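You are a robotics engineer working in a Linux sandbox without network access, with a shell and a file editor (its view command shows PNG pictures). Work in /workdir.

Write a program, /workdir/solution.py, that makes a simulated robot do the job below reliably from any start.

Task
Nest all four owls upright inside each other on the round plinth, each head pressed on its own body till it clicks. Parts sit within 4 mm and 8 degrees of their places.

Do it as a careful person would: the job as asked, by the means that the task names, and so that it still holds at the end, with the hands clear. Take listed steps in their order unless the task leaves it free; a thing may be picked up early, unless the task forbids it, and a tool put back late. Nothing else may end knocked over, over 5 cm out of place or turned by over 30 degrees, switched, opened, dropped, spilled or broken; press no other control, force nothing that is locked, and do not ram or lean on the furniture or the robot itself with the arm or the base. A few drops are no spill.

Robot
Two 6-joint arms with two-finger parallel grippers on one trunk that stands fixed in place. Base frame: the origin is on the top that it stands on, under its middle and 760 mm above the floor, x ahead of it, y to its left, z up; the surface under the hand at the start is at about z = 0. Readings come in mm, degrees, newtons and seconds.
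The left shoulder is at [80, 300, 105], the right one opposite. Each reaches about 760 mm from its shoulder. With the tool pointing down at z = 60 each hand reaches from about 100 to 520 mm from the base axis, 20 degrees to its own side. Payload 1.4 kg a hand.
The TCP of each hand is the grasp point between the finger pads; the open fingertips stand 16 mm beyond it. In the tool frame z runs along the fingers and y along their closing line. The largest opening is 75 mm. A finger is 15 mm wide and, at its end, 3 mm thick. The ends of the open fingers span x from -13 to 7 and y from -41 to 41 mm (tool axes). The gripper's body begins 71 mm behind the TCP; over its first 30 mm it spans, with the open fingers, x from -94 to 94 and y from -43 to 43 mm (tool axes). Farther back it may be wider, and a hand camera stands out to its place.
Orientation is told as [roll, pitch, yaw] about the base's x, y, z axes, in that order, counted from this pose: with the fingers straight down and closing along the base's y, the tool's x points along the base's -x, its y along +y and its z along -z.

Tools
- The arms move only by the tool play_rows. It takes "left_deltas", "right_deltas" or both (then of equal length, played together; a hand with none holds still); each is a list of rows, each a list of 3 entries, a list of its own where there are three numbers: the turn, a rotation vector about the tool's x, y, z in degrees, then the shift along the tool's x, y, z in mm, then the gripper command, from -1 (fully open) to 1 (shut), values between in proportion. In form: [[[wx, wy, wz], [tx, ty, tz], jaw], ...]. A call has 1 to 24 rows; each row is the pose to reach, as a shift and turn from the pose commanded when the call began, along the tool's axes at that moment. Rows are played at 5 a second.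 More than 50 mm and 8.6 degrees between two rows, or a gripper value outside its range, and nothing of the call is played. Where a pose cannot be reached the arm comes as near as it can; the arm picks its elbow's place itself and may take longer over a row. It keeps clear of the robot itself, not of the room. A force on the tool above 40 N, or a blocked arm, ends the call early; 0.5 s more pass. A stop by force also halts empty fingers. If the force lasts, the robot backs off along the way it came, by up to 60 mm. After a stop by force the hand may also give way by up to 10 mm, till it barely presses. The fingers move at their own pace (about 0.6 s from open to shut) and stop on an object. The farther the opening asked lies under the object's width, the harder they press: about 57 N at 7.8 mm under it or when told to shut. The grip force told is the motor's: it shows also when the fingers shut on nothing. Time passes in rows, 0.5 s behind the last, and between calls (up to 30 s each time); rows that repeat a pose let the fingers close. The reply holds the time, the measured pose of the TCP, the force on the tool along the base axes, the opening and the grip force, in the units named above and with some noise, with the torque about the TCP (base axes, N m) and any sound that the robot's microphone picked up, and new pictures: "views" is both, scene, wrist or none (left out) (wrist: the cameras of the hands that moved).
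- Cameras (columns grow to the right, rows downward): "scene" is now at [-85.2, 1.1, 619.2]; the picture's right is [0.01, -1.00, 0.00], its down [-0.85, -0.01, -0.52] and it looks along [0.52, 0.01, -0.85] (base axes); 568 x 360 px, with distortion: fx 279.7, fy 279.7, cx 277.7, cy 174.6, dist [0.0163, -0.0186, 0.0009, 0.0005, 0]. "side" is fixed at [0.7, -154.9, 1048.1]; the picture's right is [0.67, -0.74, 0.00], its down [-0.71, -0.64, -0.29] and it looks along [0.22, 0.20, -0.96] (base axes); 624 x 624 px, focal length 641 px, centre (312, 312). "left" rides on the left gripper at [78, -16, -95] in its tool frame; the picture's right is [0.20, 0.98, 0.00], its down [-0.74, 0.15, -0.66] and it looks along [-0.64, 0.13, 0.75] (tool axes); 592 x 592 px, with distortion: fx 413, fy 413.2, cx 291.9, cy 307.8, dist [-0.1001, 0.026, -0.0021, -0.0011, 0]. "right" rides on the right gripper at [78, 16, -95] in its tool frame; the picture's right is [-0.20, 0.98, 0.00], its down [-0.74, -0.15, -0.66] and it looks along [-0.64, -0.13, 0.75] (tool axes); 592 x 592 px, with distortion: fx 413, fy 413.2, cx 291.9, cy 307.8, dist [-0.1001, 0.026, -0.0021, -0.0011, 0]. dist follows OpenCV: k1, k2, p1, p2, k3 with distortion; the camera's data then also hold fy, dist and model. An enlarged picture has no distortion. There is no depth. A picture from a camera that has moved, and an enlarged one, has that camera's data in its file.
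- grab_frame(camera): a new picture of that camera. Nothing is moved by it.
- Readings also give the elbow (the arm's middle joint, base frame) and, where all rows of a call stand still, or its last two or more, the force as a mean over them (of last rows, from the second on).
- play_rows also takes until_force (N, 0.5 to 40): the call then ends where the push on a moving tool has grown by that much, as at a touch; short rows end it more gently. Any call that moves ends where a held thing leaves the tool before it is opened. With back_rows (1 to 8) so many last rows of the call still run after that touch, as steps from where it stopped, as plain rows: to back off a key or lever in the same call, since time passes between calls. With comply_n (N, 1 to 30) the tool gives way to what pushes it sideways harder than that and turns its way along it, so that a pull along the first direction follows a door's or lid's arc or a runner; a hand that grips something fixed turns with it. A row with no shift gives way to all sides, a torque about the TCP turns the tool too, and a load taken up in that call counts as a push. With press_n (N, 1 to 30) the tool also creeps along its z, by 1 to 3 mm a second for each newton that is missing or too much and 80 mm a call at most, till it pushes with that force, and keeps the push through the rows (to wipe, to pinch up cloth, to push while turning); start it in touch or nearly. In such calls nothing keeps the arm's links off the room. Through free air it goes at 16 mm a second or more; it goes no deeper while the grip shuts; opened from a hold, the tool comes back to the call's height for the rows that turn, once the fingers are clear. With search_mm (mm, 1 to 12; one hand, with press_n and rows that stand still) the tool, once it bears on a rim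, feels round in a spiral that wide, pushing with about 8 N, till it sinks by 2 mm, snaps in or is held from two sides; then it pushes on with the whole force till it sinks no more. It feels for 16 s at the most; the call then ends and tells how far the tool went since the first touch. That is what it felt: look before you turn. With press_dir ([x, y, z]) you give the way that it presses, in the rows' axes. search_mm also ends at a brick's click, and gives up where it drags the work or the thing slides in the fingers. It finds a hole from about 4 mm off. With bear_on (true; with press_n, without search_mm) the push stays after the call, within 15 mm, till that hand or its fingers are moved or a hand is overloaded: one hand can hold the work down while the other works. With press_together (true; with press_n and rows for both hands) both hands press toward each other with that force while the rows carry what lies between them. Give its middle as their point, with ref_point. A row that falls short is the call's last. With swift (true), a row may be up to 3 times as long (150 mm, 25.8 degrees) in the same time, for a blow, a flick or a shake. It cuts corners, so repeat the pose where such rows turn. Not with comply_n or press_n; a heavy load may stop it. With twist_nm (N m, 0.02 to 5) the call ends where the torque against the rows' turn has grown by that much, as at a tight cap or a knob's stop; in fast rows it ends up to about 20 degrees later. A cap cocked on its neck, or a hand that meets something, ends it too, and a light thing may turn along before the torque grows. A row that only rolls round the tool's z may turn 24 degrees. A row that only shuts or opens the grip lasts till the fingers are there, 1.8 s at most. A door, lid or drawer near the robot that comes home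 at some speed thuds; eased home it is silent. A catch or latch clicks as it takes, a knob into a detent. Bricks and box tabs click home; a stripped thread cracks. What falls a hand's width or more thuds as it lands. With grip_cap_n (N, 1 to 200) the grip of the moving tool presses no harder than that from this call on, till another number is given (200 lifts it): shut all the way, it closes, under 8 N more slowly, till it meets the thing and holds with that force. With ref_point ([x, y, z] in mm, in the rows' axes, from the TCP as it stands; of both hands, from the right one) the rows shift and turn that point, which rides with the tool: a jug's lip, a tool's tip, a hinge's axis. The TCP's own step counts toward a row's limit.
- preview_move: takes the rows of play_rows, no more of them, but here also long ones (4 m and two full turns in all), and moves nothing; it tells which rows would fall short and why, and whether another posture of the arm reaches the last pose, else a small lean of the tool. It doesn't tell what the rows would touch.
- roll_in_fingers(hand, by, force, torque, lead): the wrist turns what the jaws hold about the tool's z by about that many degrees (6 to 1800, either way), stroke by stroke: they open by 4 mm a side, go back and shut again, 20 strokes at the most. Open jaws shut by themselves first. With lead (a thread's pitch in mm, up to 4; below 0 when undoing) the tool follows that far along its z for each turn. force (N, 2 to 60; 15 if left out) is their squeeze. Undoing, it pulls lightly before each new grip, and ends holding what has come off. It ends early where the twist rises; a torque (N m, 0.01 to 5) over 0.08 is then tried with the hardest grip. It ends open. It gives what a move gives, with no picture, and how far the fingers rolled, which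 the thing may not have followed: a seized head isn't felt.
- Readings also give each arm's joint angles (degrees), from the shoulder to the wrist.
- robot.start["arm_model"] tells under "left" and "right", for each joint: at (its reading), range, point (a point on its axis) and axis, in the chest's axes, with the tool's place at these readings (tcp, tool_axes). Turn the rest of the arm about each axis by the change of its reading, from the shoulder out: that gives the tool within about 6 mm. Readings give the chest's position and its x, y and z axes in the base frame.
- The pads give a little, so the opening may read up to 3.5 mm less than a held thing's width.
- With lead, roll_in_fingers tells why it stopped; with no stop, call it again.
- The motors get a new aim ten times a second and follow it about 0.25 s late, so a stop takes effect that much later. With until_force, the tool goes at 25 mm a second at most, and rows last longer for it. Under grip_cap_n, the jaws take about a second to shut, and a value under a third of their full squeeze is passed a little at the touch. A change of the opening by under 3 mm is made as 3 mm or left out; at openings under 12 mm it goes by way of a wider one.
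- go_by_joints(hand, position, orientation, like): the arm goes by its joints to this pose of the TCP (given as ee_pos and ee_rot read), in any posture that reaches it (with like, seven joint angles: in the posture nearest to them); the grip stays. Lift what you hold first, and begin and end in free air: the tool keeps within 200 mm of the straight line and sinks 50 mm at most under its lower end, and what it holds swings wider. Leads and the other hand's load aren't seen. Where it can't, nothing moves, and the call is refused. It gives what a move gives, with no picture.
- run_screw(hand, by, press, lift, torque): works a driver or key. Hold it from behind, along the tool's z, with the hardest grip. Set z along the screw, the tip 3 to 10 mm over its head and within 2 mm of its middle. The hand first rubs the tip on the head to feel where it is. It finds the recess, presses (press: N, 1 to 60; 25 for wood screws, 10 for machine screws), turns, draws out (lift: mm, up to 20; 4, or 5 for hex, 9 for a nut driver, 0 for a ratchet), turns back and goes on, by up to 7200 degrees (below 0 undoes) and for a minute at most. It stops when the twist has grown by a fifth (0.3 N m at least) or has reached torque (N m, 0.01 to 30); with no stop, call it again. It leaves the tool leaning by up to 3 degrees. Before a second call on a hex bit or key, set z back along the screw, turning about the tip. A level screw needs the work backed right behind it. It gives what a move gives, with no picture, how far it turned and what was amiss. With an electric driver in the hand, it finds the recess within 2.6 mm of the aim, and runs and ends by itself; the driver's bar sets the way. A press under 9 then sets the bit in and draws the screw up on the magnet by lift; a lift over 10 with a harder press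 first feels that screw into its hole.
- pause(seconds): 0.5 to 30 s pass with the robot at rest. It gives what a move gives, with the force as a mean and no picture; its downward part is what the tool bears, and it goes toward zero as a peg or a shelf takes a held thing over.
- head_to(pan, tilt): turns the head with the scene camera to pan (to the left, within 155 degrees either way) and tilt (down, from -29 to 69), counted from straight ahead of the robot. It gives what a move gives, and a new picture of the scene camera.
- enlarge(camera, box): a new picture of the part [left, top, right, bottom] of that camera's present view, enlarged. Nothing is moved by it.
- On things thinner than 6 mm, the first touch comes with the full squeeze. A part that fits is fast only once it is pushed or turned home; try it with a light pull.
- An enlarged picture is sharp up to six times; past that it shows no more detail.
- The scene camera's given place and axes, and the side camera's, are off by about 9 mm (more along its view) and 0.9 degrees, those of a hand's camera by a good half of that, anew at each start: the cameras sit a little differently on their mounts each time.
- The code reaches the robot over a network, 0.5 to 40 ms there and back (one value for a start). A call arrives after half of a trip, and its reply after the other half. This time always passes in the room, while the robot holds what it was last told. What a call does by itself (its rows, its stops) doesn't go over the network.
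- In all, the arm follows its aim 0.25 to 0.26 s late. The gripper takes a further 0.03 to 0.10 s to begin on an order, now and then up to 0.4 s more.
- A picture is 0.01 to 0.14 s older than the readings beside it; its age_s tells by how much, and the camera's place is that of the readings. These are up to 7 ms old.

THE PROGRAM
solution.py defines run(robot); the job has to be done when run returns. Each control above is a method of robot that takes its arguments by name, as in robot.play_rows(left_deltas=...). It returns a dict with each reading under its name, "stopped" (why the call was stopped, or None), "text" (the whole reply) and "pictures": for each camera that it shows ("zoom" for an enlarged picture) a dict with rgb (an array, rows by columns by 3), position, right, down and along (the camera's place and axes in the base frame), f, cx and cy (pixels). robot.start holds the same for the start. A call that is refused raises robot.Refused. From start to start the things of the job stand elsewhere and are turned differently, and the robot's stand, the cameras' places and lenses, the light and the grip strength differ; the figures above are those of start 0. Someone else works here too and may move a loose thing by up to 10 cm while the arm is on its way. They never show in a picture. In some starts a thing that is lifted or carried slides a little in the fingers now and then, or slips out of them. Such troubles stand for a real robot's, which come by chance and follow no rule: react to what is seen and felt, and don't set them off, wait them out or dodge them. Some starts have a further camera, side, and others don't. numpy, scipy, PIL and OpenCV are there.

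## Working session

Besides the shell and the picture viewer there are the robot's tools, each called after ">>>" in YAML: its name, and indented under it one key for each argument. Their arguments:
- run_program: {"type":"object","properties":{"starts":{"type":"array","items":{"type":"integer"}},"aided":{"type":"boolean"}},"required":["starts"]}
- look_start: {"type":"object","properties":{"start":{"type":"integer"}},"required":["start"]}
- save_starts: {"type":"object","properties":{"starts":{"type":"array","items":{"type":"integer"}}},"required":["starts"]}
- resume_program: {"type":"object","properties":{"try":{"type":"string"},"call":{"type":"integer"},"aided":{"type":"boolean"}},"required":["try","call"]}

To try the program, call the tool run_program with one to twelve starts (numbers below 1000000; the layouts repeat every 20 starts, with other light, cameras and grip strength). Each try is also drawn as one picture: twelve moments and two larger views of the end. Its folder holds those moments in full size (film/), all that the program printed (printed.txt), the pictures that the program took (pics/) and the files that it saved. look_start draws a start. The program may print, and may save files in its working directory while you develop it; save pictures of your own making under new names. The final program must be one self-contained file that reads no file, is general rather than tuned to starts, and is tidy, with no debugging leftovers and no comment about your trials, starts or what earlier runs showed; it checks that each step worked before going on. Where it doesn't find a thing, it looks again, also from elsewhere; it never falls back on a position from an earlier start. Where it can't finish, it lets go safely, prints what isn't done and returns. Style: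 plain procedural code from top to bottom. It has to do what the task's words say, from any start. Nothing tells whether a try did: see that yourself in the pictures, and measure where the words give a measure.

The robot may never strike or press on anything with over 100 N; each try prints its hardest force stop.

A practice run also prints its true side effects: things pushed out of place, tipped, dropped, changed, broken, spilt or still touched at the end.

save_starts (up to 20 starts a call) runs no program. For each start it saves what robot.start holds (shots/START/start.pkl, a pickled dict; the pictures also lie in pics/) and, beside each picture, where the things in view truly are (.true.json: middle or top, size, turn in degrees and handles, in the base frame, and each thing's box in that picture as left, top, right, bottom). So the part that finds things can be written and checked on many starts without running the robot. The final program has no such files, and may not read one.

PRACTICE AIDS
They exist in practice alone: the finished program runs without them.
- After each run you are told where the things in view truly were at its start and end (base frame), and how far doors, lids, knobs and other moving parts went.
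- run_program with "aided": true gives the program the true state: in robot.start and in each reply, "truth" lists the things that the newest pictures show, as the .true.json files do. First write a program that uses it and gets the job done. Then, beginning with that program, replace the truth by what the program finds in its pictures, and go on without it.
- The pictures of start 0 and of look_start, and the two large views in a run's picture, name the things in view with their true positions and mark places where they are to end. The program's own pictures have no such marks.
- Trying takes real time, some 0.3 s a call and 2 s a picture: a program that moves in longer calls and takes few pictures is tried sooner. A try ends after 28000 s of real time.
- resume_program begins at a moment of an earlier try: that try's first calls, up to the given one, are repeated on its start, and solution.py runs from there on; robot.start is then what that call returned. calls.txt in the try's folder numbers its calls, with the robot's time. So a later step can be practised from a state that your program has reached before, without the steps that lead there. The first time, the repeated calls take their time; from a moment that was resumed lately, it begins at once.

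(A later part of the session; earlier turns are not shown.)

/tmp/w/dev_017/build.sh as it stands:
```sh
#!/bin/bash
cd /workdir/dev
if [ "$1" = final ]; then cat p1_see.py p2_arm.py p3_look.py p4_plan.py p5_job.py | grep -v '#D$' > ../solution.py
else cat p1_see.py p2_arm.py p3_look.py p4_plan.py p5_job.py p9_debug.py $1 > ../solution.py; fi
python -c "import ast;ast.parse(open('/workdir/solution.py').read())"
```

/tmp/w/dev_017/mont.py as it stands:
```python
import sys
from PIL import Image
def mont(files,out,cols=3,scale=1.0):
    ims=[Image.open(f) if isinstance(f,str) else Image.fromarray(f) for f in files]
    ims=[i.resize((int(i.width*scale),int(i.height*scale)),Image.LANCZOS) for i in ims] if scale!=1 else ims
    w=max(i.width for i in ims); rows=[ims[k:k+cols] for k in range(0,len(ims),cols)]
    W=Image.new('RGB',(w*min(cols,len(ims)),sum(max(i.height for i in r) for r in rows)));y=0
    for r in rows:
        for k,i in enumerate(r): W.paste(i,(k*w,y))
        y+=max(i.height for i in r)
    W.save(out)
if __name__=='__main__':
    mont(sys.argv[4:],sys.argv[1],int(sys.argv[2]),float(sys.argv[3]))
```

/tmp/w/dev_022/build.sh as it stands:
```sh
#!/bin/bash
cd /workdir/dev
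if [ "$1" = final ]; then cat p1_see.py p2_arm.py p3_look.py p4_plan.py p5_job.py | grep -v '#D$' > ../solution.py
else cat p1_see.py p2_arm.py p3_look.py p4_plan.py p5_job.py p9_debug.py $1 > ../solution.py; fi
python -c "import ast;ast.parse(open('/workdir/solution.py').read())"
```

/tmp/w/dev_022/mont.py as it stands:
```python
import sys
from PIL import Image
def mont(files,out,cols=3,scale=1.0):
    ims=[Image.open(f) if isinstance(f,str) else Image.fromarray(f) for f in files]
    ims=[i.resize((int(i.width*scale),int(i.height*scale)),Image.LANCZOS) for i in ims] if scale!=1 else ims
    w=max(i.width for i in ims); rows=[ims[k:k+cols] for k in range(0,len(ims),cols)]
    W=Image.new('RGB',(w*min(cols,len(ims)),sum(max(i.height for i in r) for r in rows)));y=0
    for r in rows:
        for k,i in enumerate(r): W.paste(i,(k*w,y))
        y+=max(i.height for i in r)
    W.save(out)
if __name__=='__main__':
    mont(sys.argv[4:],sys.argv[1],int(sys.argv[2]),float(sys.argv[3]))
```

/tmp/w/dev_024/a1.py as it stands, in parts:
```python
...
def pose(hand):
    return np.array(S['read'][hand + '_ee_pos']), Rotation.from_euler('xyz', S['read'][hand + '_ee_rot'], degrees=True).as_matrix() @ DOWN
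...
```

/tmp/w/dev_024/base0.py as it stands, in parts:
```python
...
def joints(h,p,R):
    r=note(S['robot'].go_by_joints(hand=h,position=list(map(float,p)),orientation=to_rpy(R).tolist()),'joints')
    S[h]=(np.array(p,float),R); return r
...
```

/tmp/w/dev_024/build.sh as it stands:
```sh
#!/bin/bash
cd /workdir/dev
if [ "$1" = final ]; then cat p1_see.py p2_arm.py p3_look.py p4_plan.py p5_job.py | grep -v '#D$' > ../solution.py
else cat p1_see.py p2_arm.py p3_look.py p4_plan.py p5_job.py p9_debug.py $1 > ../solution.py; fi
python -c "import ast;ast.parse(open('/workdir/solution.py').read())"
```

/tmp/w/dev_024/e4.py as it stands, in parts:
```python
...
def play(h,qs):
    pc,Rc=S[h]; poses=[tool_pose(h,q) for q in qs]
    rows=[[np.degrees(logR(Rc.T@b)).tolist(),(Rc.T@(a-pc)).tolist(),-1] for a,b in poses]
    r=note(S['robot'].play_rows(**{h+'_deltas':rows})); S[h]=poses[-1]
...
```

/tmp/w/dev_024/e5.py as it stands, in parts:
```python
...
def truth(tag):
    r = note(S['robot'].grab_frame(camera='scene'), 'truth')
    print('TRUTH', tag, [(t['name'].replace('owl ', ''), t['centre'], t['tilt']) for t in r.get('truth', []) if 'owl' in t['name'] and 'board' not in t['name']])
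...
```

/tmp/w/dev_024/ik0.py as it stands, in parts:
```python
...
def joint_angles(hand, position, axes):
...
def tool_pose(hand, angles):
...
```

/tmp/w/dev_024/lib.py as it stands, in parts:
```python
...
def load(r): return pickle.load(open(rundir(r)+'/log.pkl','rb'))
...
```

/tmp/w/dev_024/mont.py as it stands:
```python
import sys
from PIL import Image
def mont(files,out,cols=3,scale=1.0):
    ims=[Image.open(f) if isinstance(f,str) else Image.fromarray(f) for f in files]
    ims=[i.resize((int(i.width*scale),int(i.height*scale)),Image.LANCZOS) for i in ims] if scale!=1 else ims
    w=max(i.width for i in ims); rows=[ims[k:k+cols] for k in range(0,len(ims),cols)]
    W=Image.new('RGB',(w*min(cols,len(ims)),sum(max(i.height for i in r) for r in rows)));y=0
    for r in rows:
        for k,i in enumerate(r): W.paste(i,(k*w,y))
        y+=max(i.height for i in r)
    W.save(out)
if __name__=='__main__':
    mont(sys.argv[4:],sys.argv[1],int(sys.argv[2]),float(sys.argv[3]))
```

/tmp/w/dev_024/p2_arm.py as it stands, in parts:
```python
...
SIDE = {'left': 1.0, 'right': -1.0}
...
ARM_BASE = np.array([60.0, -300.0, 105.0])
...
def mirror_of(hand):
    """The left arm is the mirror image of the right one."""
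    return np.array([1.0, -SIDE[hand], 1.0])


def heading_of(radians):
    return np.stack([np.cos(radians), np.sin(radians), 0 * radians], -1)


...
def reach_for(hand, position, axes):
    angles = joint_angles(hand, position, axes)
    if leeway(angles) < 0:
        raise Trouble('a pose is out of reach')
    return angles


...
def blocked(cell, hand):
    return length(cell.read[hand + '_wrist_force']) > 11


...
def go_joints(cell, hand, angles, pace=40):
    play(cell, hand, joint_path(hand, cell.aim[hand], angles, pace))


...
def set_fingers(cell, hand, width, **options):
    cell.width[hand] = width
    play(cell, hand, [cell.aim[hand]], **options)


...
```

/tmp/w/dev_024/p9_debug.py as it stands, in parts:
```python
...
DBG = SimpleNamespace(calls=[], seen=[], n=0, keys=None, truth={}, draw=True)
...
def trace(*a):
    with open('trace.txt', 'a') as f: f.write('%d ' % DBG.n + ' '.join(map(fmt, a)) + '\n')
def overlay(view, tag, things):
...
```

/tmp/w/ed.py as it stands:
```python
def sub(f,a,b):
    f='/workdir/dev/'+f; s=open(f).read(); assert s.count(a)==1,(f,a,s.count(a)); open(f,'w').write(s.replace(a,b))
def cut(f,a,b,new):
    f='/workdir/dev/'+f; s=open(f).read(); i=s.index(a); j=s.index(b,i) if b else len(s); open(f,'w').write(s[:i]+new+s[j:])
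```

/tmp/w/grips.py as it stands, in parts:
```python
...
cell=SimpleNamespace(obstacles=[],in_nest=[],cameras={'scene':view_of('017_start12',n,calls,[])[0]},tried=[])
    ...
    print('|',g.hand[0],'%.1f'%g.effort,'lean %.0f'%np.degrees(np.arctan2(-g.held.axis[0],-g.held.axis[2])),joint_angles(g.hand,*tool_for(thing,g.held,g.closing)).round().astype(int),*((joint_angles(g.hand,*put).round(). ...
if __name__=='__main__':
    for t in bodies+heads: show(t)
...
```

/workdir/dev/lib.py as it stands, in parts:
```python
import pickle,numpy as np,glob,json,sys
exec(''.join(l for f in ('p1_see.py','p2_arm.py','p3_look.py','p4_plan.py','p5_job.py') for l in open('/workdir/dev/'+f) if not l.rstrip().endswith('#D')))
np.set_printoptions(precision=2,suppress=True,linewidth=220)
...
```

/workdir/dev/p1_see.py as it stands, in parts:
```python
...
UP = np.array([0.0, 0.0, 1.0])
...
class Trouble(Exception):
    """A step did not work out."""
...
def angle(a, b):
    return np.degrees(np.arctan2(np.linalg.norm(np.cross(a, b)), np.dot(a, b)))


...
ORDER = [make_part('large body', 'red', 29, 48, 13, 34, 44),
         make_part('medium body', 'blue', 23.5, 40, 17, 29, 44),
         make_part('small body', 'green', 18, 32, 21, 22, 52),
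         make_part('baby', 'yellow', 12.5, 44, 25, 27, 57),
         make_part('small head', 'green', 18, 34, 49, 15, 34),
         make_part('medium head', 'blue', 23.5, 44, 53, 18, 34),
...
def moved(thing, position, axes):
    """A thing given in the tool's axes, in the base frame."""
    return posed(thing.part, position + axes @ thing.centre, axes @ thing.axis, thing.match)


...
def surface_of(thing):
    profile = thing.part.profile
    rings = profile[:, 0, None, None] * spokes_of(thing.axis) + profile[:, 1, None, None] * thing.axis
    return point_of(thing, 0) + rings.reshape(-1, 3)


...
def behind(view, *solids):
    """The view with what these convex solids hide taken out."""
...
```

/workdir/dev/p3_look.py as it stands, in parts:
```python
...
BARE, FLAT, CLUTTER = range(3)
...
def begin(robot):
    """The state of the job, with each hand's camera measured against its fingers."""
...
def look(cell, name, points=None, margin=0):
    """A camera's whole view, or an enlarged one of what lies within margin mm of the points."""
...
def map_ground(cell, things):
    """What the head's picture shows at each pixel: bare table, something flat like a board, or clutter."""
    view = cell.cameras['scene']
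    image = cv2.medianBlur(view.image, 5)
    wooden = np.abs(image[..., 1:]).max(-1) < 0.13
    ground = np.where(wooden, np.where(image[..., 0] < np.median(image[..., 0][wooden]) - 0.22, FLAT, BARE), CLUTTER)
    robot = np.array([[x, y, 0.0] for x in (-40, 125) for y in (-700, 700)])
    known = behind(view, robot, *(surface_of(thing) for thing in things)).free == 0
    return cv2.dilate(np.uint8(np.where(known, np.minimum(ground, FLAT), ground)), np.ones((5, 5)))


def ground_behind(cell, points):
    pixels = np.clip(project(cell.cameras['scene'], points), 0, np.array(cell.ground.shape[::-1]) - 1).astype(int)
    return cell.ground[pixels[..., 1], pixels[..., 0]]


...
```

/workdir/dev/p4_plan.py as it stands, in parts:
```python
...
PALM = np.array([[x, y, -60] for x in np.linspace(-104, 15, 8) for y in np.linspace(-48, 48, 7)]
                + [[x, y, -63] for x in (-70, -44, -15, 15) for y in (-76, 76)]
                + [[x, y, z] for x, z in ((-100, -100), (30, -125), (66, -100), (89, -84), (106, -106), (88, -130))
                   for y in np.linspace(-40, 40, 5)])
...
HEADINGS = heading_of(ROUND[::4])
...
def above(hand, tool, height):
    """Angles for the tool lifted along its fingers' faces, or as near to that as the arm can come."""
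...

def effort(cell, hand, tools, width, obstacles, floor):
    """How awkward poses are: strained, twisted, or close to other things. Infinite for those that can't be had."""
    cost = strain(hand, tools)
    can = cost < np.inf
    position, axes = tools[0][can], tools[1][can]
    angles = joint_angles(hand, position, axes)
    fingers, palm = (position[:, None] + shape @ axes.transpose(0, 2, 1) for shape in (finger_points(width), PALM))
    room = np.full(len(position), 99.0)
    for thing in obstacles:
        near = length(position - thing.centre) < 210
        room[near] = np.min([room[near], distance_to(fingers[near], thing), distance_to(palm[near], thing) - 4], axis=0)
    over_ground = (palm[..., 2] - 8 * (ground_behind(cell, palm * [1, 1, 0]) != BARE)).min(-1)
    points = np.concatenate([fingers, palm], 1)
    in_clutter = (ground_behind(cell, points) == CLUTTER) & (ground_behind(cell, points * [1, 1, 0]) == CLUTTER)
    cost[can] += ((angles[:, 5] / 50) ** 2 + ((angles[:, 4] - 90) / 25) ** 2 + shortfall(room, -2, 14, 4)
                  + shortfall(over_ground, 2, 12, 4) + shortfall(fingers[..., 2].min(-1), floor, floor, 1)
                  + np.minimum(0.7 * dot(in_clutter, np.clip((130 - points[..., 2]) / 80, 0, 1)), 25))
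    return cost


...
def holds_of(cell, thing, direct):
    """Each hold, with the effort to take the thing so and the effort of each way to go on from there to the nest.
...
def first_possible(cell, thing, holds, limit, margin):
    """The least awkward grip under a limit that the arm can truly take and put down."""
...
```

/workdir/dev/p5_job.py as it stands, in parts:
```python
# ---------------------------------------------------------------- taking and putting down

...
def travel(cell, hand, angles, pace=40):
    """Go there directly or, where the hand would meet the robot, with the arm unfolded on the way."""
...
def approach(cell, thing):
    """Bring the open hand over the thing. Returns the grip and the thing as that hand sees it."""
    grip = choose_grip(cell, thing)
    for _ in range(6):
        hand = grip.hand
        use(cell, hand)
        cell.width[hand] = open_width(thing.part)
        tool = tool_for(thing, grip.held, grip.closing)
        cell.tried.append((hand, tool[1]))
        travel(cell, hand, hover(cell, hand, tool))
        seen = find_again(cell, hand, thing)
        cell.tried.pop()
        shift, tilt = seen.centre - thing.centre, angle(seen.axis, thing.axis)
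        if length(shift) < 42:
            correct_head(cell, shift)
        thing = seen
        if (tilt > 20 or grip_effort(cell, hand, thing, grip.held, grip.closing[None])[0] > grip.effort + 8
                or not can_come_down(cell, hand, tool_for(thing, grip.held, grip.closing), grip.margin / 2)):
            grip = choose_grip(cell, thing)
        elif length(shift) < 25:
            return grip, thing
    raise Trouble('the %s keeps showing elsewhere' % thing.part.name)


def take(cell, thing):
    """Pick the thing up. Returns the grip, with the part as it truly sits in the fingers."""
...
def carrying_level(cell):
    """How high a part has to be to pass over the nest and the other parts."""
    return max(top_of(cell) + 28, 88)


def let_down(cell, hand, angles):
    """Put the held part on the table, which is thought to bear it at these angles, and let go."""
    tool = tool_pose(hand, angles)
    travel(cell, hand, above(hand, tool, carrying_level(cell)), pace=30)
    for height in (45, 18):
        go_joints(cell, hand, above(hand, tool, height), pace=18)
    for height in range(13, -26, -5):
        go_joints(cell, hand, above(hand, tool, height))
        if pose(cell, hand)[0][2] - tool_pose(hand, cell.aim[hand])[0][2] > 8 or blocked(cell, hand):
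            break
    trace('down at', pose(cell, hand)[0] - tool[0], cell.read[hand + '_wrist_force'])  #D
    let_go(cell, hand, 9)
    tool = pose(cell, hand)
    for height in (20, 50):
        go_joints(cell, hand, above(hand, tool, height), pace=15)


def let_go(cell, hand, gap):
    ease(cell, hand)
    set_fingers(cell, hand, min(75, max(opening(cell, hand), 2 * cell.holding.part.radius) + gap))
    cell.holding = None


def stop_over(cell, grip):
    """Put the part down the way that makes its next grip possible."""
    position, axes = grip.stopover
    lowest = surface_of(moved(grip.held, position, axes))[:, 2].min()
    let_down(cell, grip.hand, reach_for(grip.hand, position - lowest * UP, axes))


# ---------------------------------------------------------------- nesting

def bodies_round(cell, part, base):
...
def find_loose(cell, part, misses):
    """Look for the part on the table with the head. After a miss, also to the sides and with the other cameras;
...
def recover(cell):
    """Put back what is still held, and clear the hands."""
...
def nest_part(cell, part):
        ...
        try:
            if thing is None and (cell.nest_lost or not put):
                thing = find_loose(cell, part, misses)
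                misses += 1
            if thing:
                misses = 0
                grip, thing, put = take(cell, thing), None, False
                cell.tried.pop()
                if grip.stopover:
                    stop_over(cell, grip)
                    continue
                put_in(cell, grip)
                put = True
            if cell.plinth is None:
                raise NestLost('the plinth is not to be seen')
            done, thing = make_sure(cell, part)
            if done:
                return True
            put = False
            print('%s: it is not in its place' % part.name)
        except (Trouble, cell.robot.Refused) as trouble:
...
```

```bash
cd /workdir/runs; for s in 3 5 10; do echo "== $s"; grep -h "PEEK\|TROUBLE\| thing .*head\| grip \|leant" 025_start$s/trace.txt | sed -E 's/ q \[[^]]*\] \[[^]]*\]//; s/\.0\b//g' | awk '{ if ($2=="PEEK") { printf "%s%s:%s/z%s ", ($3=="touch"?"   " $1 " ":""), $3, $7, $6; if ($3=="up") print "" } else if ($2=="grip") last=$0; else if ($2=="thing") {print last; last=""; print} else print }' | cut -c1-130 | grep -v '^$'; done
```

```text
== 3
17   thing large head [199 265 32] tilt 1 m 0.92 true [187, 240, 35] 0
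   52 touch:83/z32] soft:84/z32] open:177/z27] up:174/z27] 
19 grip right cost 9.2 + 35.8 lean 44 stopover [320 80 29.8] [0.70 -0.70 0.08]
71   thing large head [350 42 31] tilt 172 m 0.92 true [355, 49, 27] 173
   101 touch:93/z29] open:166/z27] up:154/z27] 
73 grip left cost 0.3 + 33.4 lean -123 stopover [360 160 29] [0.50 0.87 -0.00]
119   thing large head [394 216 31] tilt 156 m 0.87 true [383, 211, 27] 154
   146 touch:87/z89] soft:86/z90] open:0/z27] up:0/z27] 
121 grip left cost -0.2 + 31.9 lean -123 stopover [300 220 29] [-0.00 -1.00 -0.00]
165   thing large head [301 44 32] tilt 2 m 0.88 true [302, 47, 27] 0
191 TEXT ['the left forearm leant on something, up to 5 N']
192 TEXT ['the left forearm leant on something, up to 8 N']
193 TEXT ['the left forearm leant on something, up to 10 N']
   194 touch:86/z35] 195 TEXT ['the left forearm leant on something, up to 9 N']
open:166/z27] up:164/z27] 
167 grip left cost 8.7 + 30.9 lean 44 stopover [300 140 29.8] [0.70 0.70 0.08]
224   thing medium head [192 86 27] tilt 3 m 0.86 true [187, 87, 30] 0
239 TROUBLE the medium head has moved
232 grip left cost 6.2 + 37.8 lean 44 stopover [400 80.1 24.5] [-0.50 -0.86 0.12]
251   thing medium head [194 114 27] tilt 4 m 0.93 true [187, 117, 30] 0
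   280 touch:89/z102] open:168/z22] 283 TROUBLE a pose is out of reach
259 grip left cost 7.8 + 37.7 lean 44 stopover [300 259.9 24.5] [0.50 0.86 0.12]
425   thing small head [139 173 23] tilt 5 m 0.81 true [136, 170, 25] 0
   462 touch:78/z21] open:158/z17] up:155/z17] 
435 grip right cost 8.9 + 38.1 lean 44 stopover [319.9 60.1 19] [0.70 -0.70 0.16]
478   thing small head [342 27 21] tilt 154 m 0.84 true [344, 30, 17] 155
   510 touch:93/z18] soft:90/z18] open:90/z18] up:90/z18] 
482 grip left cost 0.1 + 34.4 lean -123 stopover [260 240 18] [0.71 0.71 -0.00]
532   thing small head [264 246 22] tilt 89 m 0.74 true [255, 241, 18] 90
   563 touch:90/z18] open:90/z18] up:90/z18] 
534 grip right cost 1.1 + 31.9 lean 123 stopover [240 160 18] [0.00 1.00 -0.00]
591   thing small head [226 157 26] tilt 76 m 0.68 true [240, 159, 18] 90
   620 touch:90/z18] soft:90/z18] open:90/z18] up:90/z18] 
594 grip right cost 7.6 + 31.5 lean 123 stopover [260 260 18] [0.50 0.87 -0.00]
642   thing small head [275 268 22] tilt 89 m 0.75 true [268, 253, 18] 90
== 5
17   thing large head [255 253 32] tilt 1 m 0.89 true [250, 267, 35] 0
   46 touch:83/z32] soft:85/z31] open:162/z27] up:180/z27] 
20 grip left cost 9.2 + 31.8 lean 44 stopover [340 160 29.8] [0.50 0.86 0.08]
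67   thing large head [365 201 31] tilt 179 m 0.84 true [369, 203, 27] 180
   97 touch:93/z29] open:160/z27] up:179/z27] 
69 grip left cost -0.3 + 33.6 lean -130 stopover [340 280 29] [0.00 1.00 0.00]
115   thing large head [338 319 31] tilt 179 m 0.81 true [335, 321, 27] 180
   144 touch:91/z29] soft:91/z29] open:90/z29] up:90/z29] 
117 grip left cost -1 + 33.7 lean -130 stopover [400 160 29] [-0.26 -0.97 0.00]
165   thing large head [400 168 33] tilt 89 m 0.91 true [402, 164, 29] 90
   195 touch:90/z29] open:169/z27] up:180/z27] 
167 grip left cost 3.2 + 32.9 lean -123 stopover [340 240 29] [-0.00 -1.00 -0.00]
213   thing large head [342 195 31] tilt 179 m 0.85 true [344, 199, 27] 180
218   thing medium head [253 100 26] tilt 1 m 0.96 true [249, 100, 30] 0
   245 touch:88/z24] soft:89/z23] open:163/z22] up:161/z20] 
220 grip right cost 6.6 + 29.3 lean 52 stopover [180 -100 23.5] [-0.71 0.71 -0.00]
279   thing medium head [249 -220 26] tilt 178 m 0.71 true [141, -17, -9] 180
311 TROUBLE the medium head is not where it was
307 grip right cost -0.5 + 31 lean -123 stopover [180 -100 23.5] [-0.87 0.50 -0.00]
369   thing medium head [186 86 26] tilt 179 m 0.73 true [207, 98, -9] 180
388 TROUBLE no grip
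384 grip right cost 5.9 + 33.1 lean -138 stopover [160 -139.9 22.3] [0.49 -0.86 -0.16]
420   thing medium head [229 -221 26] tilt 178 m 0.74 true [213, 111, -18] 180
   452 touch:180/z-18] open:180/z-18] up:180/z-18] 
423 grip right cost 1.1 + 32.8 lean 138 stopover [180 -100 23.5] [0.00 1.00 -0.00]
472   thing medium head [192 -118 27] tilt 94 m 0.68 true [213, 111, -18] 180
479   thing small head [274 149 23] tilt 8 m 0.93 true [253, 171, 25] 0
   512 touch:79/z21] soft:75/z22] open:162/z17] up:133/z-17] 
481 grip left cost 7.2 + 30.7 lean 44 stopover [180 120.1 19] [-0.26 -0.95 0.16]
531   thing small head [137 -40 22] tilt 91 m 0.90 true [137, -46, 18] 90
   574 touch:86/z19] open:170/z15] up:75/z-13] 
534 grip right cost 0.8 + 31.3 lean 123 stopover [180 120 18] [0.50 0.87 -0.00]
593   thing small head [366 -230 21] tilt 176 m 0.70 true [164, 173, -15] 78
642 TROUBLE the small head is not where it was
634 grip right cost 0.4 + 51 lean -130 stopover [420 -80 17.6] [0.00 1.00 -0.06]
678   thing small head [361 -216 21] tilt 176 m 0.71 true [140, 178, -15] 78
783 TROUBLE the small head is not where it was
== 10
16   thing large head [181 135 32] tilt 1 m 0.82 true [192, 131, 35] 0
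   45 touch:84/z32] soft:86/z31] open:177/z27] up:180/z27] 
20 grip left cost 8.8 + 31.6 lean 44 stopover [280 160 29.8] [-0.26 -0.96 0.08]
64   thing large head [258 106 31] tilt 180 m 0.84 true [263, 109, 27] 180
   90 touch:93/z29] open:90/z29] up:104/z29] 
66 grip left cost -0.4 + 32.4 lean -130 stopover [240 200 29] [0.50 0.87 0.00]
108   thing large head [240 196 33] tilt 103 m 0.77 true [239, 189, 29] 102
   138 touch:87/z30] soft:88/z30] open:151/z28] up:180/z27] 
111 grip right cost 0.7 + 28.9 lean 123 stopover [320 80 29] [0.71 0.71 -0.00]
157   thing large head [342 113 31] tilt 180 m 0.88 true [344, 120, 27] 180
   184 touch:92/z29] open:92/z28] up:100/z28] 
159 grip left cost 0 + 31.6 lean -123 stopover [260 140 29] [-0.50 -0.87 -0.00]
203   thing large head [265 137 33] tilt 100 m 0.93 true [264, 136, 28] 100
208   thing medium head [189 -33 28] tilt 4 m 0.80 true [183, -34, 30] 0
   235 touch:85/z25] soft:85/z25] open:170/z22] up:165/z21] 
211 grip right cost 6.2 + 33.4 lean 52 stopover [280 0 23.5] [0.87 -0.50 -0.00]
256   thing medium head [312 -19 26] tilt 165 m 0.81 true [317, -17, 21] 165
   287 touch:90/z23] open:90/z24] up:90/z24] 
258 grip right cost -0.1 + 33.9 lean -123 stopover [360 -100 23.5] [0.50 -0.87 -0.00]
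303   thing medium head [354 -93 28] tilt 92 m 0.86 true [357, -91, 24] 90
   332 touch:87/z24] soft:88/z24] open:167/z21] up:161/z17] 
305 grip left cost 0.3 + 32.5 lean 123 stopover [300 -20 23.5] [0.87 -0.50 -0.00]
365   thing medium head [187 -306 26] tilt 179 m 0.74 true [295, -25, -9] 180
438 TROUBLE no grip
369 grip left cost 2 + 35.8 lean -138 stopover [340 60.1 22.3] [-0.49 -0.86 -0.16]
453   thing small head [166 19 22] tilt 3 m 0.92 true [164, 21, 25] 0
477 TEXT ['the left forearm leant on something, up to 7 N']
   478 touch:77/z38] 479 TEXT ['the left forearm leant on something, up to 9 N']
480 TEXT ['the left forearm leant on something, up to 7 N']
soft:77/z37] 482 TEXT ['the left forearm leant on something, up to 7 N']
open:169/z14] up:72/z-12] 
455 grip left cost 6 + 35.3 lean 44 stopover [339.9 39.9 19] [0.70 0.70 0.16]
580   thing small head [304 -248 22] tilt 100 m 0.74 true [382, 60, -12] 72
   619 touch:72/z-12] open:72/z-12] up:72/z-12] 
591 grip right cost 1.1 + 38 lean -123 stopover [380 -160 18] [0.26 -0.97 -0.00]
721   thing small head [367 -166 22] tilt 107 m 0.64 true [377, 70, -12] 72
749 TROUBLE the small head has moved
```

```bash
cd /workdir/runs; grep -h -A1 "PEEK touch" 025_start*/trace.txt | grep -B1 "PEEK soft" | grep -v '^--' | sed -E 's/\.0\b//g' | cut -c1-120; cd /workdir; for r in runs/02[1-3]_*; do echo -n "$(basename $r): "; cut -c1-60 $r/printed.txt | grep -v "^All four" | tr '\n' ';' | sed 's/the //g' | cut -c1-420; echo; done
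```

```text
45 PEEK touch [276, 151, 32] 84 [281.1 159.5 42.9] [-1.5, -1.7, 4.3] 26.70
48 PEEK soft [277, 150, 31] 86 [282.8 159.4 39.7] [-0.1, -2.1, 2.3] 3.70
138 PEEK touch [315, 86, 30] 87 [307.3 69.8 36.4] [-0.3, 0.7, 2.1] 27.10
141 PEEK soft [315, 86, 30] 88 [307.5 70.3 36.3] [-0.4, 0.1, 1.3] 6.60
235 PEEK touch [277, 3, 25] 85 [280.4 0.4 39.5] [-1, -0.8, 3.5] 26.50
238 PEEK soft [277, 3, 25] 85 [280.3 0.4 39.5] [-0.6, -0.7, 2.5] 7.10
332 PEEK touch [297, -26, 24] 87 [288.1 -13.8 30.6] [-0.6, 0.5, 5.3] 26.30
335 PEEK soft [297, -26, 24] 88 [288.3 -13.9 30.6] [-0.2, 0.5, 1.8] 6.80
52 PEEK touch [323, 78, 32] 83 [318.6 83.1 40.7] [0.1, -0.1, 2] 26.10
55 PEEK soft [323, 77, 32] 84 [318.3 83.2 40.4] [1.4, -0.4, 1.7] 6.30
146 PEEK touch [303, 218, 89] 87 [298.6 233.6 88.3] [-10.3, 1, 25.1] 26.30
149 PEEK soft [301, 215, 90] 86 [295.5 231 88.8] [-9.8, -0.2, 22.9] 5.80
510 PEEK touch [255, 242, 18] 93 [251.3 228.9 29.9] [-3.6, -2.6, 8] 27.70
513 PEEK soft [255, 241, 18] 90 [251.8 228.5 27.3] [-1.7, 0, 4] 5.30
620 PEEK touch [263, 256, 18] 90 [254.5 249.6 32.5] [1.1, 3, 5.5] 26.80
623 PEEK soft [263, 256, 18] 90 [254.5 249.8 32] [-0.6, -1.3, 0.8] 6.10
46 PEEK touch [345, 165, 32] 83 [340.5 159.1 38.3] [0.9, 2.3, 4.1] 25.80
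49 PEEK soft [346, 166, 31] 85 [340.8 158.9 37.2] [0.2, 1, 2.8] 5.80
144 PEEK touch [404, 165, 29] 91 [406.2 178.2 35.9] [0.3, 1.3, 3] 28.40
147 PEEK soft [404, 164, 29] 91 [406.2 177.8 35.8] [-0.4, 0.6, 2.4] 7.10
245 PEEK touch [159, -90, 24] 88 [178.6 -97.8 42.2] [-0.8, 1, 5.2] 27.50
248 PEEK soft [159, -90, 23] 89 [179 -97.6 40.1] [-0.2, -0.2, 3.5] 6.00
512 PEEK touch [177, 120, 21] 79 [179.2 117.5 31.2] [-1.5, -0.5, 4.8] 26.50
515 PEEK soft [178, 121, 22] 75 [179.6 118.9 30.6] [0.1, 0.5, 2.7] 6.40
021_start0: 
021_start16: 
021_start8: 
021_start9: baby: right arm stopped: stopped in row 2 (right hand): ;

022_start11: medium body: it is not in its place;medium body: medium body is not where it was;medium body: it is not in its place;medium body: medium body is not where it was;medium body: it is not in its place;medium body: medium body is not where it was;medium body: it is not in its place;medium body: medium body is not where it was;medium body: it is not in its place;medium body: medium body is not where it was;medium body: it

022_start12: 
022_start13: 


022_start7: medium body: large body is not where it was;medium body: medium body is not where it was;

023_start11: 
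023_start14: 
023_start15: 
023_start17: medium body: right arm stopped: stopped in row 2 (right ;medium body: it is not in its place;medium body: left arm stopped: stopped in row 1 (left ha;small head: left arm stopped: stopped in row 3 (left han;small head: it is not in its place;small head: small head is not where it was;small head: left arm stopped: stopped in row 1 (left han;while clearing hands: left arm stopped: stopped in r;medium head: medium head 

023_start4: large head: right arm stopped: out of reach;large head: right arm stopped: out of reach;

023_start6: small body: small body is not where it was;
```

```bash
cd /workdir; grep -c "leant" runs/0[12]*/trace.txt | grep -v ":0"; grep -h "leant" runs/02[0-4]*/trace.txt | cut -c1-100 | head; cat > /tmp/w/t_lean.py <<'E'
import sys; sys.path.insert(0,'/workdir/dev')
from lib import *
for r,ns in (('025_start3',(145,191,192,193)),('025_start10',(477,479)),('024_start18',(778,))):
    calls,seen=load(r)
    for n in ns:
        rep=calls[n][2]; h='left' if 'left_deltas' in calls[n][1] else 'right'; c=SimpleNamespace(read=rep); p,R=pose(c,h)
        palm=p+PALM@R.T; k=np.argmin(palm[:,2])
        print(r,n,h,joints(c,h).round(),p,'z',R[:,2],'x',R[:,0],'low',PALM[k],palm[k],'cam',p+R@[89,0,-84],'wrist',p+R@[-44,0,-166],rep[h+'_wrist_force'])
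E
python /tmp/w/t_lean.py; cd runs; python ../dev/mont.py /tmp/w/m.png 3 0.6 025_start3/v146.jpg 025_start3/v194.jpg 025_start10/v478.jpg
```

```text
runs/016_start2/trace.txt:1
runs/024_start18/trace.txt:1
runs/025_start10/trace.txt:4
runs/025_start3/trace.txt:4
778 TEXT ['the right forearm leant on something, up to 5 N']
025_start3 145 left [-15.   0. 126.  62.  56.  71.] [298.6 233.6  88.3] z [ 0.03 -0.57 -0.82] x [-0.03 -0.82  0.57] low [-104.   48.  -60.] [252.1  353.68  76.5 ] cam [293.22 208.16 207.89] wrist [294.92 364.19 199.77] [-10.3, 1.0, 25.1]
025_start3 191 left [ 10.  32. 101.  73.  57.  47.] [301.3 137.9  41.2] z [-0.46 -0.47 -0.75] x [-0.54 -0.52  0.66] low [-104.   48.  -60.] [351.13 254.76  17.13] cam [292.3  130.76 163.04] wrist [401.74 239.16 136.86] [0.2, -0.2, 0.3]
025_start3 192 left [ 10.  32. 102.  72.  57.  47.] [300.1 138.2  38.2] z [-0.46 -0.47 -0.75] x [-0.54 -0.52  0.66] low [-104.   48.  -60.] [350.03 255.01  14.06] cam [290.99 131.18 160.04] wrist [400.52 239.49 133.85] [-1.1, 0.2, 1.5]
025_start3 193 left [ 10.  32. 102.  72.  57.  47.] [300.6 138.5  37.5] z [-0.46 -0.47 -0.75] x [-0.54 -0.52  0.66] low [-104.   48.  -60.] [350.44 255.38  13.5 ] cam [291.23 131.43 159.32] wrist [400.69 239.88 133.4 ] [-1.3, 0.0, 2.4]
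025_start10 477 left [24. 40. 82. 72. 57. 64.] [343.7  39.3  47.9] z [-0.4  -0.42 -0.81] x [-0.59 -0.56  0.58] low [-104.   48.  -60.] [394.89 157.33  34.9 ] cam [325.4   24.75 168.03] wrist [436.21 134.35 156.98] [1.2, 0.4, 2.2]
025_start10 479 left [24. 40. 82. 72. 57. 64.] [343.9  39.3  47.8] z [-0.4  -0.42 -0.81] x [-0.59 -0.56  0.58] low [-104.   48.  -60.] [395.39 157.19  34.73] cam [325.45  24.91 167.92] wrist [436.54 134.24 156.88] [2.0, -0.3, 1.8]
024_start18 778 right [ 89.  16. 126.  67. 118. -39.] [ 166.4 -144.7   38. ] z [ 0.46 -0.44 -0.77] x [ 0.54 -0.55  0.64] low [-104.   48.  -60.] [ 48.84 -95.33  16.54] cam [ 175.24 -156.21  159.52] wrist [ 65.64 -47.13 137.1 ] [-1.9, 0.0, 6.5]
```

View /workdir/runs/025_start3/film.png

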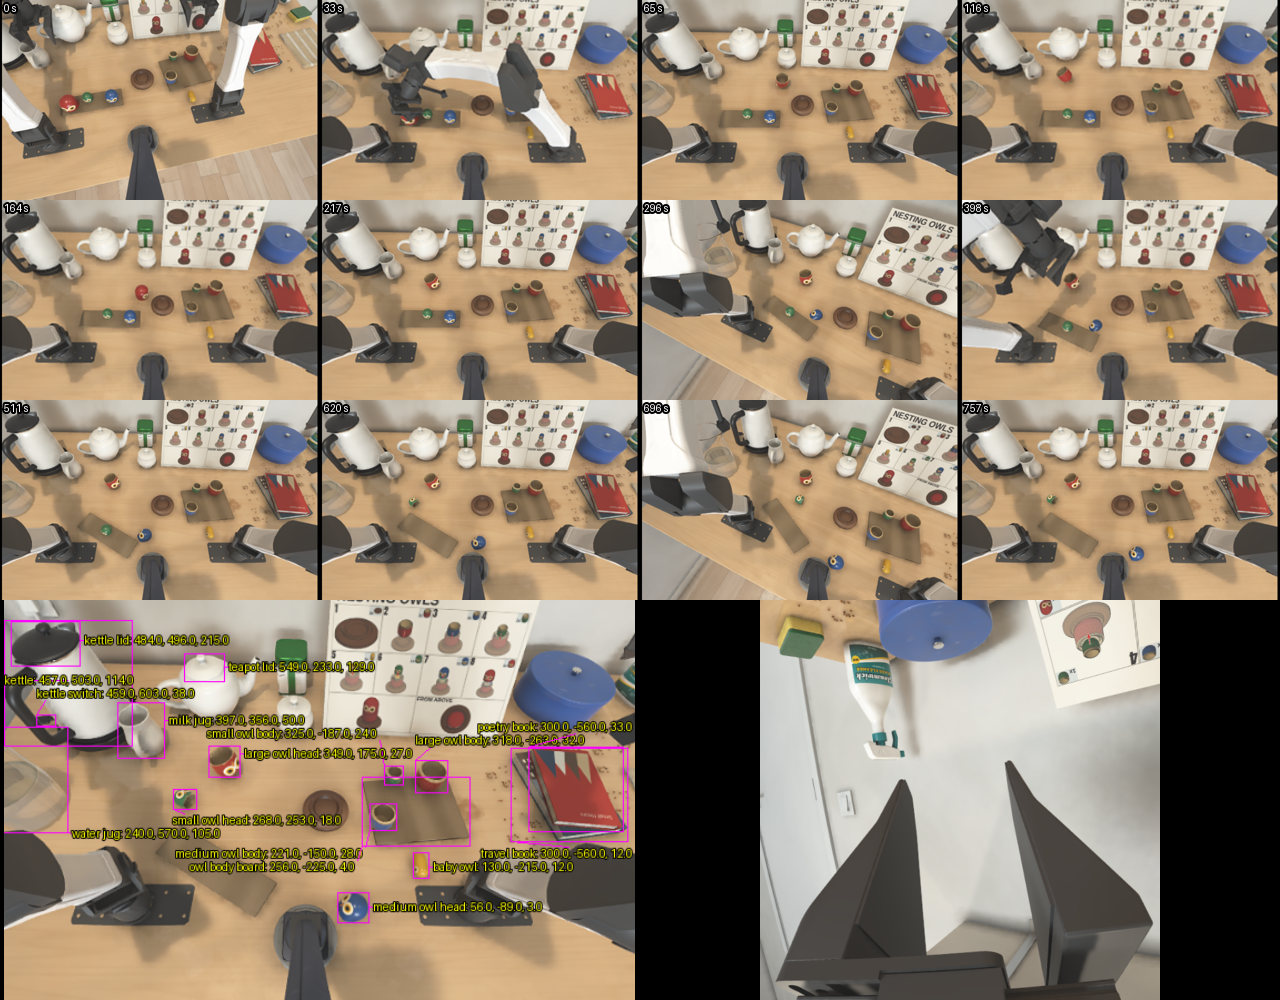

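```bash
cd /workdir/dev; python - <<'E'
exec(open('/tmp/w/ed.py').read())
cut('p5_job.py','def let_down(','def let_go(','''def let_down(cell, hand, angles, flatten=False):
    """Put the held part on the table, which is thought to bear it at these angles, and let go.

    To flatten is to press it down in a loose grip first: a head that is let go at a slant rolls onto its crown.
    """
    tool = tool_pose(hand, angles)
    travel(cell, hand, above(hand, tool, carrying_level(cell)), pace=30)
    go_joints(cell, hand, above(hand, tool, 45), pace=18)
    for height in (30, 18, *range(13, -26, -5)):
        go_joints(cell, hand, above(hand, tool, height))
        if pose(cell, hand)[0][2] - tool_pose(hand, cell.aim[hand])[0][2] > 8 or blocked(cell, hand):
            break
    trace('down at', pose(cell, hand)[0] - tool[0], cell.read[hand + '_wrist_force'])  #D
    if pose(cell, hand)[0][2] > tool[0][2] + 25:
        raise Trouble('something is in the way of the %s hand' % hand)
    if flatten:
        set_fingers(cell, hand, 0, grip_cap_n=3)
        play(cell, hand, [above(hand, tool, height - 6)] * 3)
    let_go(cell, hand, 9)
    tool = pose(cell, hand)
    for height in (20, 50):
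        go_joints(cell, hand, above(hand, tool, height), pace=15)


''')
cut('p5_job.py','def stop_over(','# -------','''def stop_over(cell, grip):
    """Put the part down the way that makes its next grip possible."""
    position, axes = grip.stopover
    put = moved(grip.held, position, axes)
    let_down(cell, grip.hand, reach_for(grip.hand, position - surface_of(put)[:, 2].min() * UP, axes),
             put.part.kind == 'head' and 70 < angle(put.axis, UP) < 110)


''')
sub('p5_job.py',"""                cell.tried.pop()
                if grip.stopover:
                    stop_over(cell, grip)
                    continue
""","""                if grip.stopover:
                    stop_over(cell, grip)
                    cell.tried.pop()
                    continue
""")
sub('p4_plan.py',"""def effort(cell, hand, tools, width, obstacles, floor):""",'''def wrist_points(hand, position, axes):
    """Points under the wrist's motor, which stands out ahead of the arm."""
    angles = np.radians(joint_angles(hand, position, axes))[:, None]
    out, pitch = heading_of(angles[..., 0]) * mirror_of(hand), angles[..., 1:4].sum(-1, keepdims=True) - np.pi
    ahead, aside = np.array([[far, wide] for far in (0, 50, 100) for wide in (-35, 35)]).T[..., None]
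    middle = (position + axes @ [-44, 0, -166] - 35 * UP)[:, None]
    return middle + ahead * (out * np.cos(pitch) - UP * np.sin(pitch)) + aside * np.cross(UP, out)


def effort(cell, hand, tools, width, obstacles, floor):''')
sub('p4_plan.py',"""    points = np.concatenate([fingers, palm], 1)
    in_clutter = (ground_behind(cell, points) == CLUTTER) & (ground_behind(cell, points * [1, 1, 0]) == CLUTTER)
""","""    points = np.concatenate([fingers, palm, wrist_points(hand, position, axes)], 1)
    kinds = np.minimum(ground_behind(cell, points), ground_behind(cell, points * [1, 1, 0]))
    in_clutter = np.select([kinds == CLUTTER, kinds == NEAR_CLUTTER], [1, 0.4])
""")
E
grep -n "CLUTTER\|BARE\|FLAT" p[1-5]*.py
```

```text
p3_look.py:3:BARE, FLAT, CLUTTER = range(3)
p3_look.py:179:    ground = np.where(wooden, np.where(image[..., 0] < np.median(image[..., 0][wooden]) - 0.22, FLAT, BARE), CLUTTER)
p3_look.py:182:    return cv2.dilate(np.uint8(np.where(known, np.minimum(ground, FLAT), ground)), np.ones((5, 5)))
p4_plan.py:149:    over_ground = (palm[..., 2] - 8 * (ground_behind(cell, palm * [1, 1, 0]) != BARE)).min(-1)
p4_plan.py:152:    in_clutter = np.select([kinds == CLUTTER, kinds == NEAR_CLUTTER], [1, 0.4])
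p4_plan.py:200:    dark = np.mean(around[:, :3] != BARE, (1, 2))
p4_plan.py:201:    drawbacks = (4 * dark + 40 * dark * (1 - dark) + 20 * np.mean(around == CLUTTER, (1, 2)) + shortfall(room, 45, 85, 14)
```

```bash
cd /workdir/dev; python - <<'E'
exec(open('/tmp/w/ed.py').read())
sub('p3_look.py',"BARE, FLAT, CLUTTER = range(3)","BARE, FLAT, NEAR_CLUTTER, CLUTTER = range(4)")
sub('p3_look.py',"""    return cv2.dilate(np.uint8(np.where(known, np.minimum(ground, FLAT), ground)), np.ones((5, 5)))
""","""    ground = np.uint8(np.where(known, np.minimum(ground, FLAT), ground))
    near = cv2.dilate(cv2.erode(ground, np.ones((9, 9))), np.ones((29, 29))) == CLUTTER
    return np.maximum(cv2.dilate(ground, np.ones((5, 5))), NEAR_CLUTTER * near)
""")
sub('p3_look.py','''something flat like a board, or clutter."""''','''something flat like a board, or clutter and its edge."""''')
E
cat > /tmp/w/t_gr.py <<'E'
exec(open('/tmp/w/grips.py').read().replace("__name__=='__main__'","True"))
img=cell.cameras['scene'].rgb.copy()
for k,c in ((1,(0,0,255)),(2,(255,255,0)),(3,(255,0,0))): img[cell.ground==k]=0.6*img[cell.ground==k]+0.4*np.array(c)
cv2.imwrite('/tmp/w/m.png',cv2.resize(np.uint8(img[...,::-1]),None,fx=1.5,fy=1.5))
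E
python /tmp/w/t_gr.py | cut -c1-150
```

```text
large body [ 220. -410.   32.] [0. 0. 1.] | r -1.0 lean 12 [-35 -18 135  51  92  10] direct 0.1s
medium body [ 180. -285.   28.] [0. 0. 1.] | r 1.6 lean 4 [ 18 -29 143  63  87 -42] direct 0.1s
small body [ 272. -287.   24.] [0. 0. 1.] | r -1.0 lean 12 [  3 -12 134  47  91   3] direct 0.1s
baby [ 199. -185.   12.] [0. 1. 0.] | l 4.9 lean -76 [ 74  55  47  64  86 -16] [49 33 85 48 91  4] [341. -21.  13.] [-0.71  0.71 -0.  ] 2.0s
large head [210. 180.  31.] [0. 0. 1.] | l 0.1 lean 12 [ 38 -17 138  47  92   8] direct 0.1s
medium head [185. -30.  30.] [0. 0. 1.] | l 0.1 lean 18 [ 69  13 110  39  88  -6] direct 0.1s
small head [146.  63.  25.] [0. 0. 1.] | l -0.2 lean 18 [ 71  -8 133  38  93  10] direct 0.1s
medium body [ 155. -230.   26.] [-0.8  0.   0.6] | l 7.5 lean 44 [ 91  35  91  14 110 -54] direct 0.1s
large body [ 204. -233.   24.] [-0. -0. -1.] | l 1.2 lean -138 [ 72  37  83  19  78 -13] [29 49 72 73 50 69] [340. -20.  29.] [-0.7  -0.7  -0.11] 1.2s
baby [ 150. -222.   12.] [-0.6  0.8 -0. ] | r 2.1 lean 57 [ 88   7 140  63 110 -34] direct 0.1s
baby [380. -20.  12.] [ 1.  0. -0.] | r 1.2 lean 116 [ 44  28  94  41 106  41] [54 33 87 34 94  8] [341.  81.  12.] [ 0.71  0.71 -0.  ] 1.5s
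baby [380. -20.  12.] [ 0.  1. -0.] | l 7.7 lean -44 [ 34  23 109  15  51 -44] [29 48 73 71 53 70] [340. -20.  22.] [-0.06 -0.06  1.  ] 1.5s
baby [380. -20.  12.] [-1.  0. -0.] | l 7.7 lean -52 [ 54  25 102  25 122  46] [29 48 73 71 53 70] [340. -20.  22.] [-0.16 -0.16  0.97] 1.5s
baby [380. -20.  12.] [-0. -1. -0.] | r 8.8 lean -44 [ 29  20 114  18  49 -50] [ 51  39  90  68 126 -63] [ 380. -120.   22.] [ 0.04 -0.08  1.  ] 1.5s
large head [300. 100.  29.] [ 1.  0. -0.] | l 2.2 lean 64 [20 36 93 72 54  7] [ 45  15 124  -7  79 -10] [360. -40.  27.] [ 0.13 -0.22  0.97] 1.6s
large head [300. 100.  29.] [ 0.  1. -0.] | l 8.7 lean 57 [ 14  13 125  46  52 107] [ 45  15 124  -7  79 -10] [361. -41.  27.] [ 0.06 -0.11  0.99] 1.6
large head [300. 100.  29.] [-1.  0. -0.] | l 7.3 lean -44 [ 54  -7 141  13 128  42] [22 33 99 64 57 63] [299.  59.  27.] [-0.1  -0.1   0.99] 1.7s
large head [300. 100.  29.] [-0. -1. -0.] | l 1.2 lean 64 [ 57  33  93  71 117 -26] [ 45  15 124  -7  79 -10] [360. -40.  27.] [ 0.13 -0.22  0.97] 1.6
large head [330.  60.  27.] [-0. -0. -1.] | l 4.0 lean 138 [ 65  37  92  68 129 -64] [ 45 -14 149  -3  90   0] [300.  60.  29.] [ 0.71 -0.71 -0.  ] 2.
small head [330.  60.  17.] [-0. -0. -1.] | r 4.7 lean 150 [37 46 71 68 60 81] [ 45  19 118  -6  78 -10] [380.  60.  17.] [ 0.49  0.85 -0.17] 1.9s
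small body [330.  60.  16.] [-0. -0. -1.] | l 2.4 lean 150 [ 60  40  84  72 116 -57] [ 47  30 100   3  69 -19] [ 380. -120.   18.] [ 0.25 -0.95 -0.17]
```

View /tmp/w/m.png

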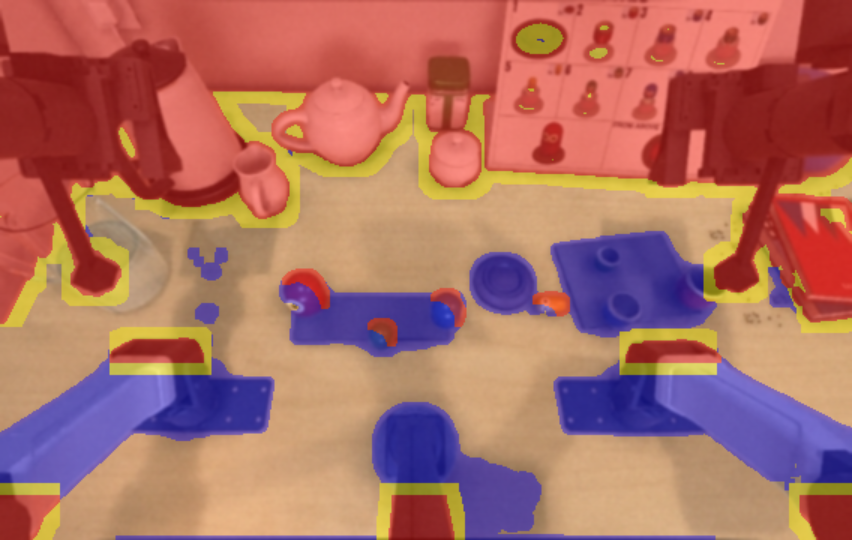

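```bash
cd /workdir/dev; python - <<'E'
exec(open('/tmp/w/ed.py').read())
sub('p3_look.py',"""    robot = np.array([[x, y, 0.0] for x in (-40, 125) for y in (-700, 700)])
    known = behind(view, robot, *(surface_of(thing) for thing in things)).free == 0
""","""    robot = [np.array([[x, y, 0.0] for x in (-40, 125) for y in (-700, 700)])]
    robot += [ARM_BASE * mirror_of(hand) + 20 * UP + 55 * HEADINGS for hand in SIDE]
    known = behind(view, *robot, *(surface_of(thing) for thing in things)).free == 0
""")
E
python /tmp/w/t_gr.py | cut -c1-150 | head -7
cat > /tmp/w/x_lie.py <<'E'


def real_run(robot):
    global choose_grip, let_go
    cell = begin(robot)
    def lying_grip(cell, thing):
        holds = [h for h in holds_of(cell, thing, False) if abs(h.lean) in (52, 57, 123, 130, 138)]
        for h in holds:
            n = (len(h.onward) - 24) // 3
            h.onward[:24 + 2 * n] = np.inf
            h.taking += 6 * (abs(h.lean) < 90)
        grip = first_possible(cell, thing, holds, np.inf, 7)
        if not grip: raise Trouble('no grip')
        return grip
    plain = let_go
    def peek(tag, hand):
        view = look(cell, hand, [pose(cell, hand)[0]], 60)
        t = DBG.truth.get(cell.part.name); overlay(view, tag, [])
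        trace('PEEK', tag, t['centre'], t['tilt'], pose(cell, hand)[0], cell.read[hand + '_wrist_force'], cell.read[hand + '_grasp_force'])
    def go(cell, hand, gap):
        peek('touch', hand); plain(cell, hand, gap); peek('up', hand)
    choose_grip, let_go = lying_grip, go
    for part, count in ((ORDER[6], 4), (ORDER[5], 3), (ORDER[4], 3)):
        cell.part = part
        for k in range(count):
            try:
                cell.tried = []
                thing = find_loose(cell, part, 0)
                if not thing or DBG.truth[part.name]['centre'][2] < 10: break
                grip = take(cell, thing)
                stop_over(cell, grip)
            except (Trouble, cell.robot.Refused) as trouble:
                trace('TROUBLE', trouble); recover(cell)
        find_loose(cell, part, 0)
    recover(cell)
E
./build.sh /tmp/w/x_lie.py
```

```text
large body [ 220. -410.   32.] [0. 0. 1.] | r -1.3 lean 12 [-35 -18 135  51  92  10] direct 0.1s
medium body [ 180. -285.   28.] [0. 0. 1.] | r -0.4 lean 4 [  0 -28 142  62  92  29] direct 0.1s
small body [ 272. -287.   24.] [0. 0. 1.] | r -1.0 lean 12 [  3 -12 134  47  91   3] direct 0.1s
baby [ 199. -185.   12.] [0. 1. 0.] | l 4.9 lean -76 [ 74  55  47  64  86 -16] [49 33 85 48 91  4] [341. -21.  13.] [-0.71  0.71 -0.  ] 1.7s
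large head [210. 180.  31.] [0. 0. 1.] | l 0.1 lean 12 [ 38 -17 138  47  92   8] direct 0.1s
medium head [185. -30.  30.] [0. 0. 1.] | l 0.1 lean 18 [ 69  13 110  39  88  -6] direct 0.1s
small head [146.  63.  25.] [0. 0. 1.] | l -0.2 lean 18 [ 71  -8 133  38  93  10] direct 0.1s
```

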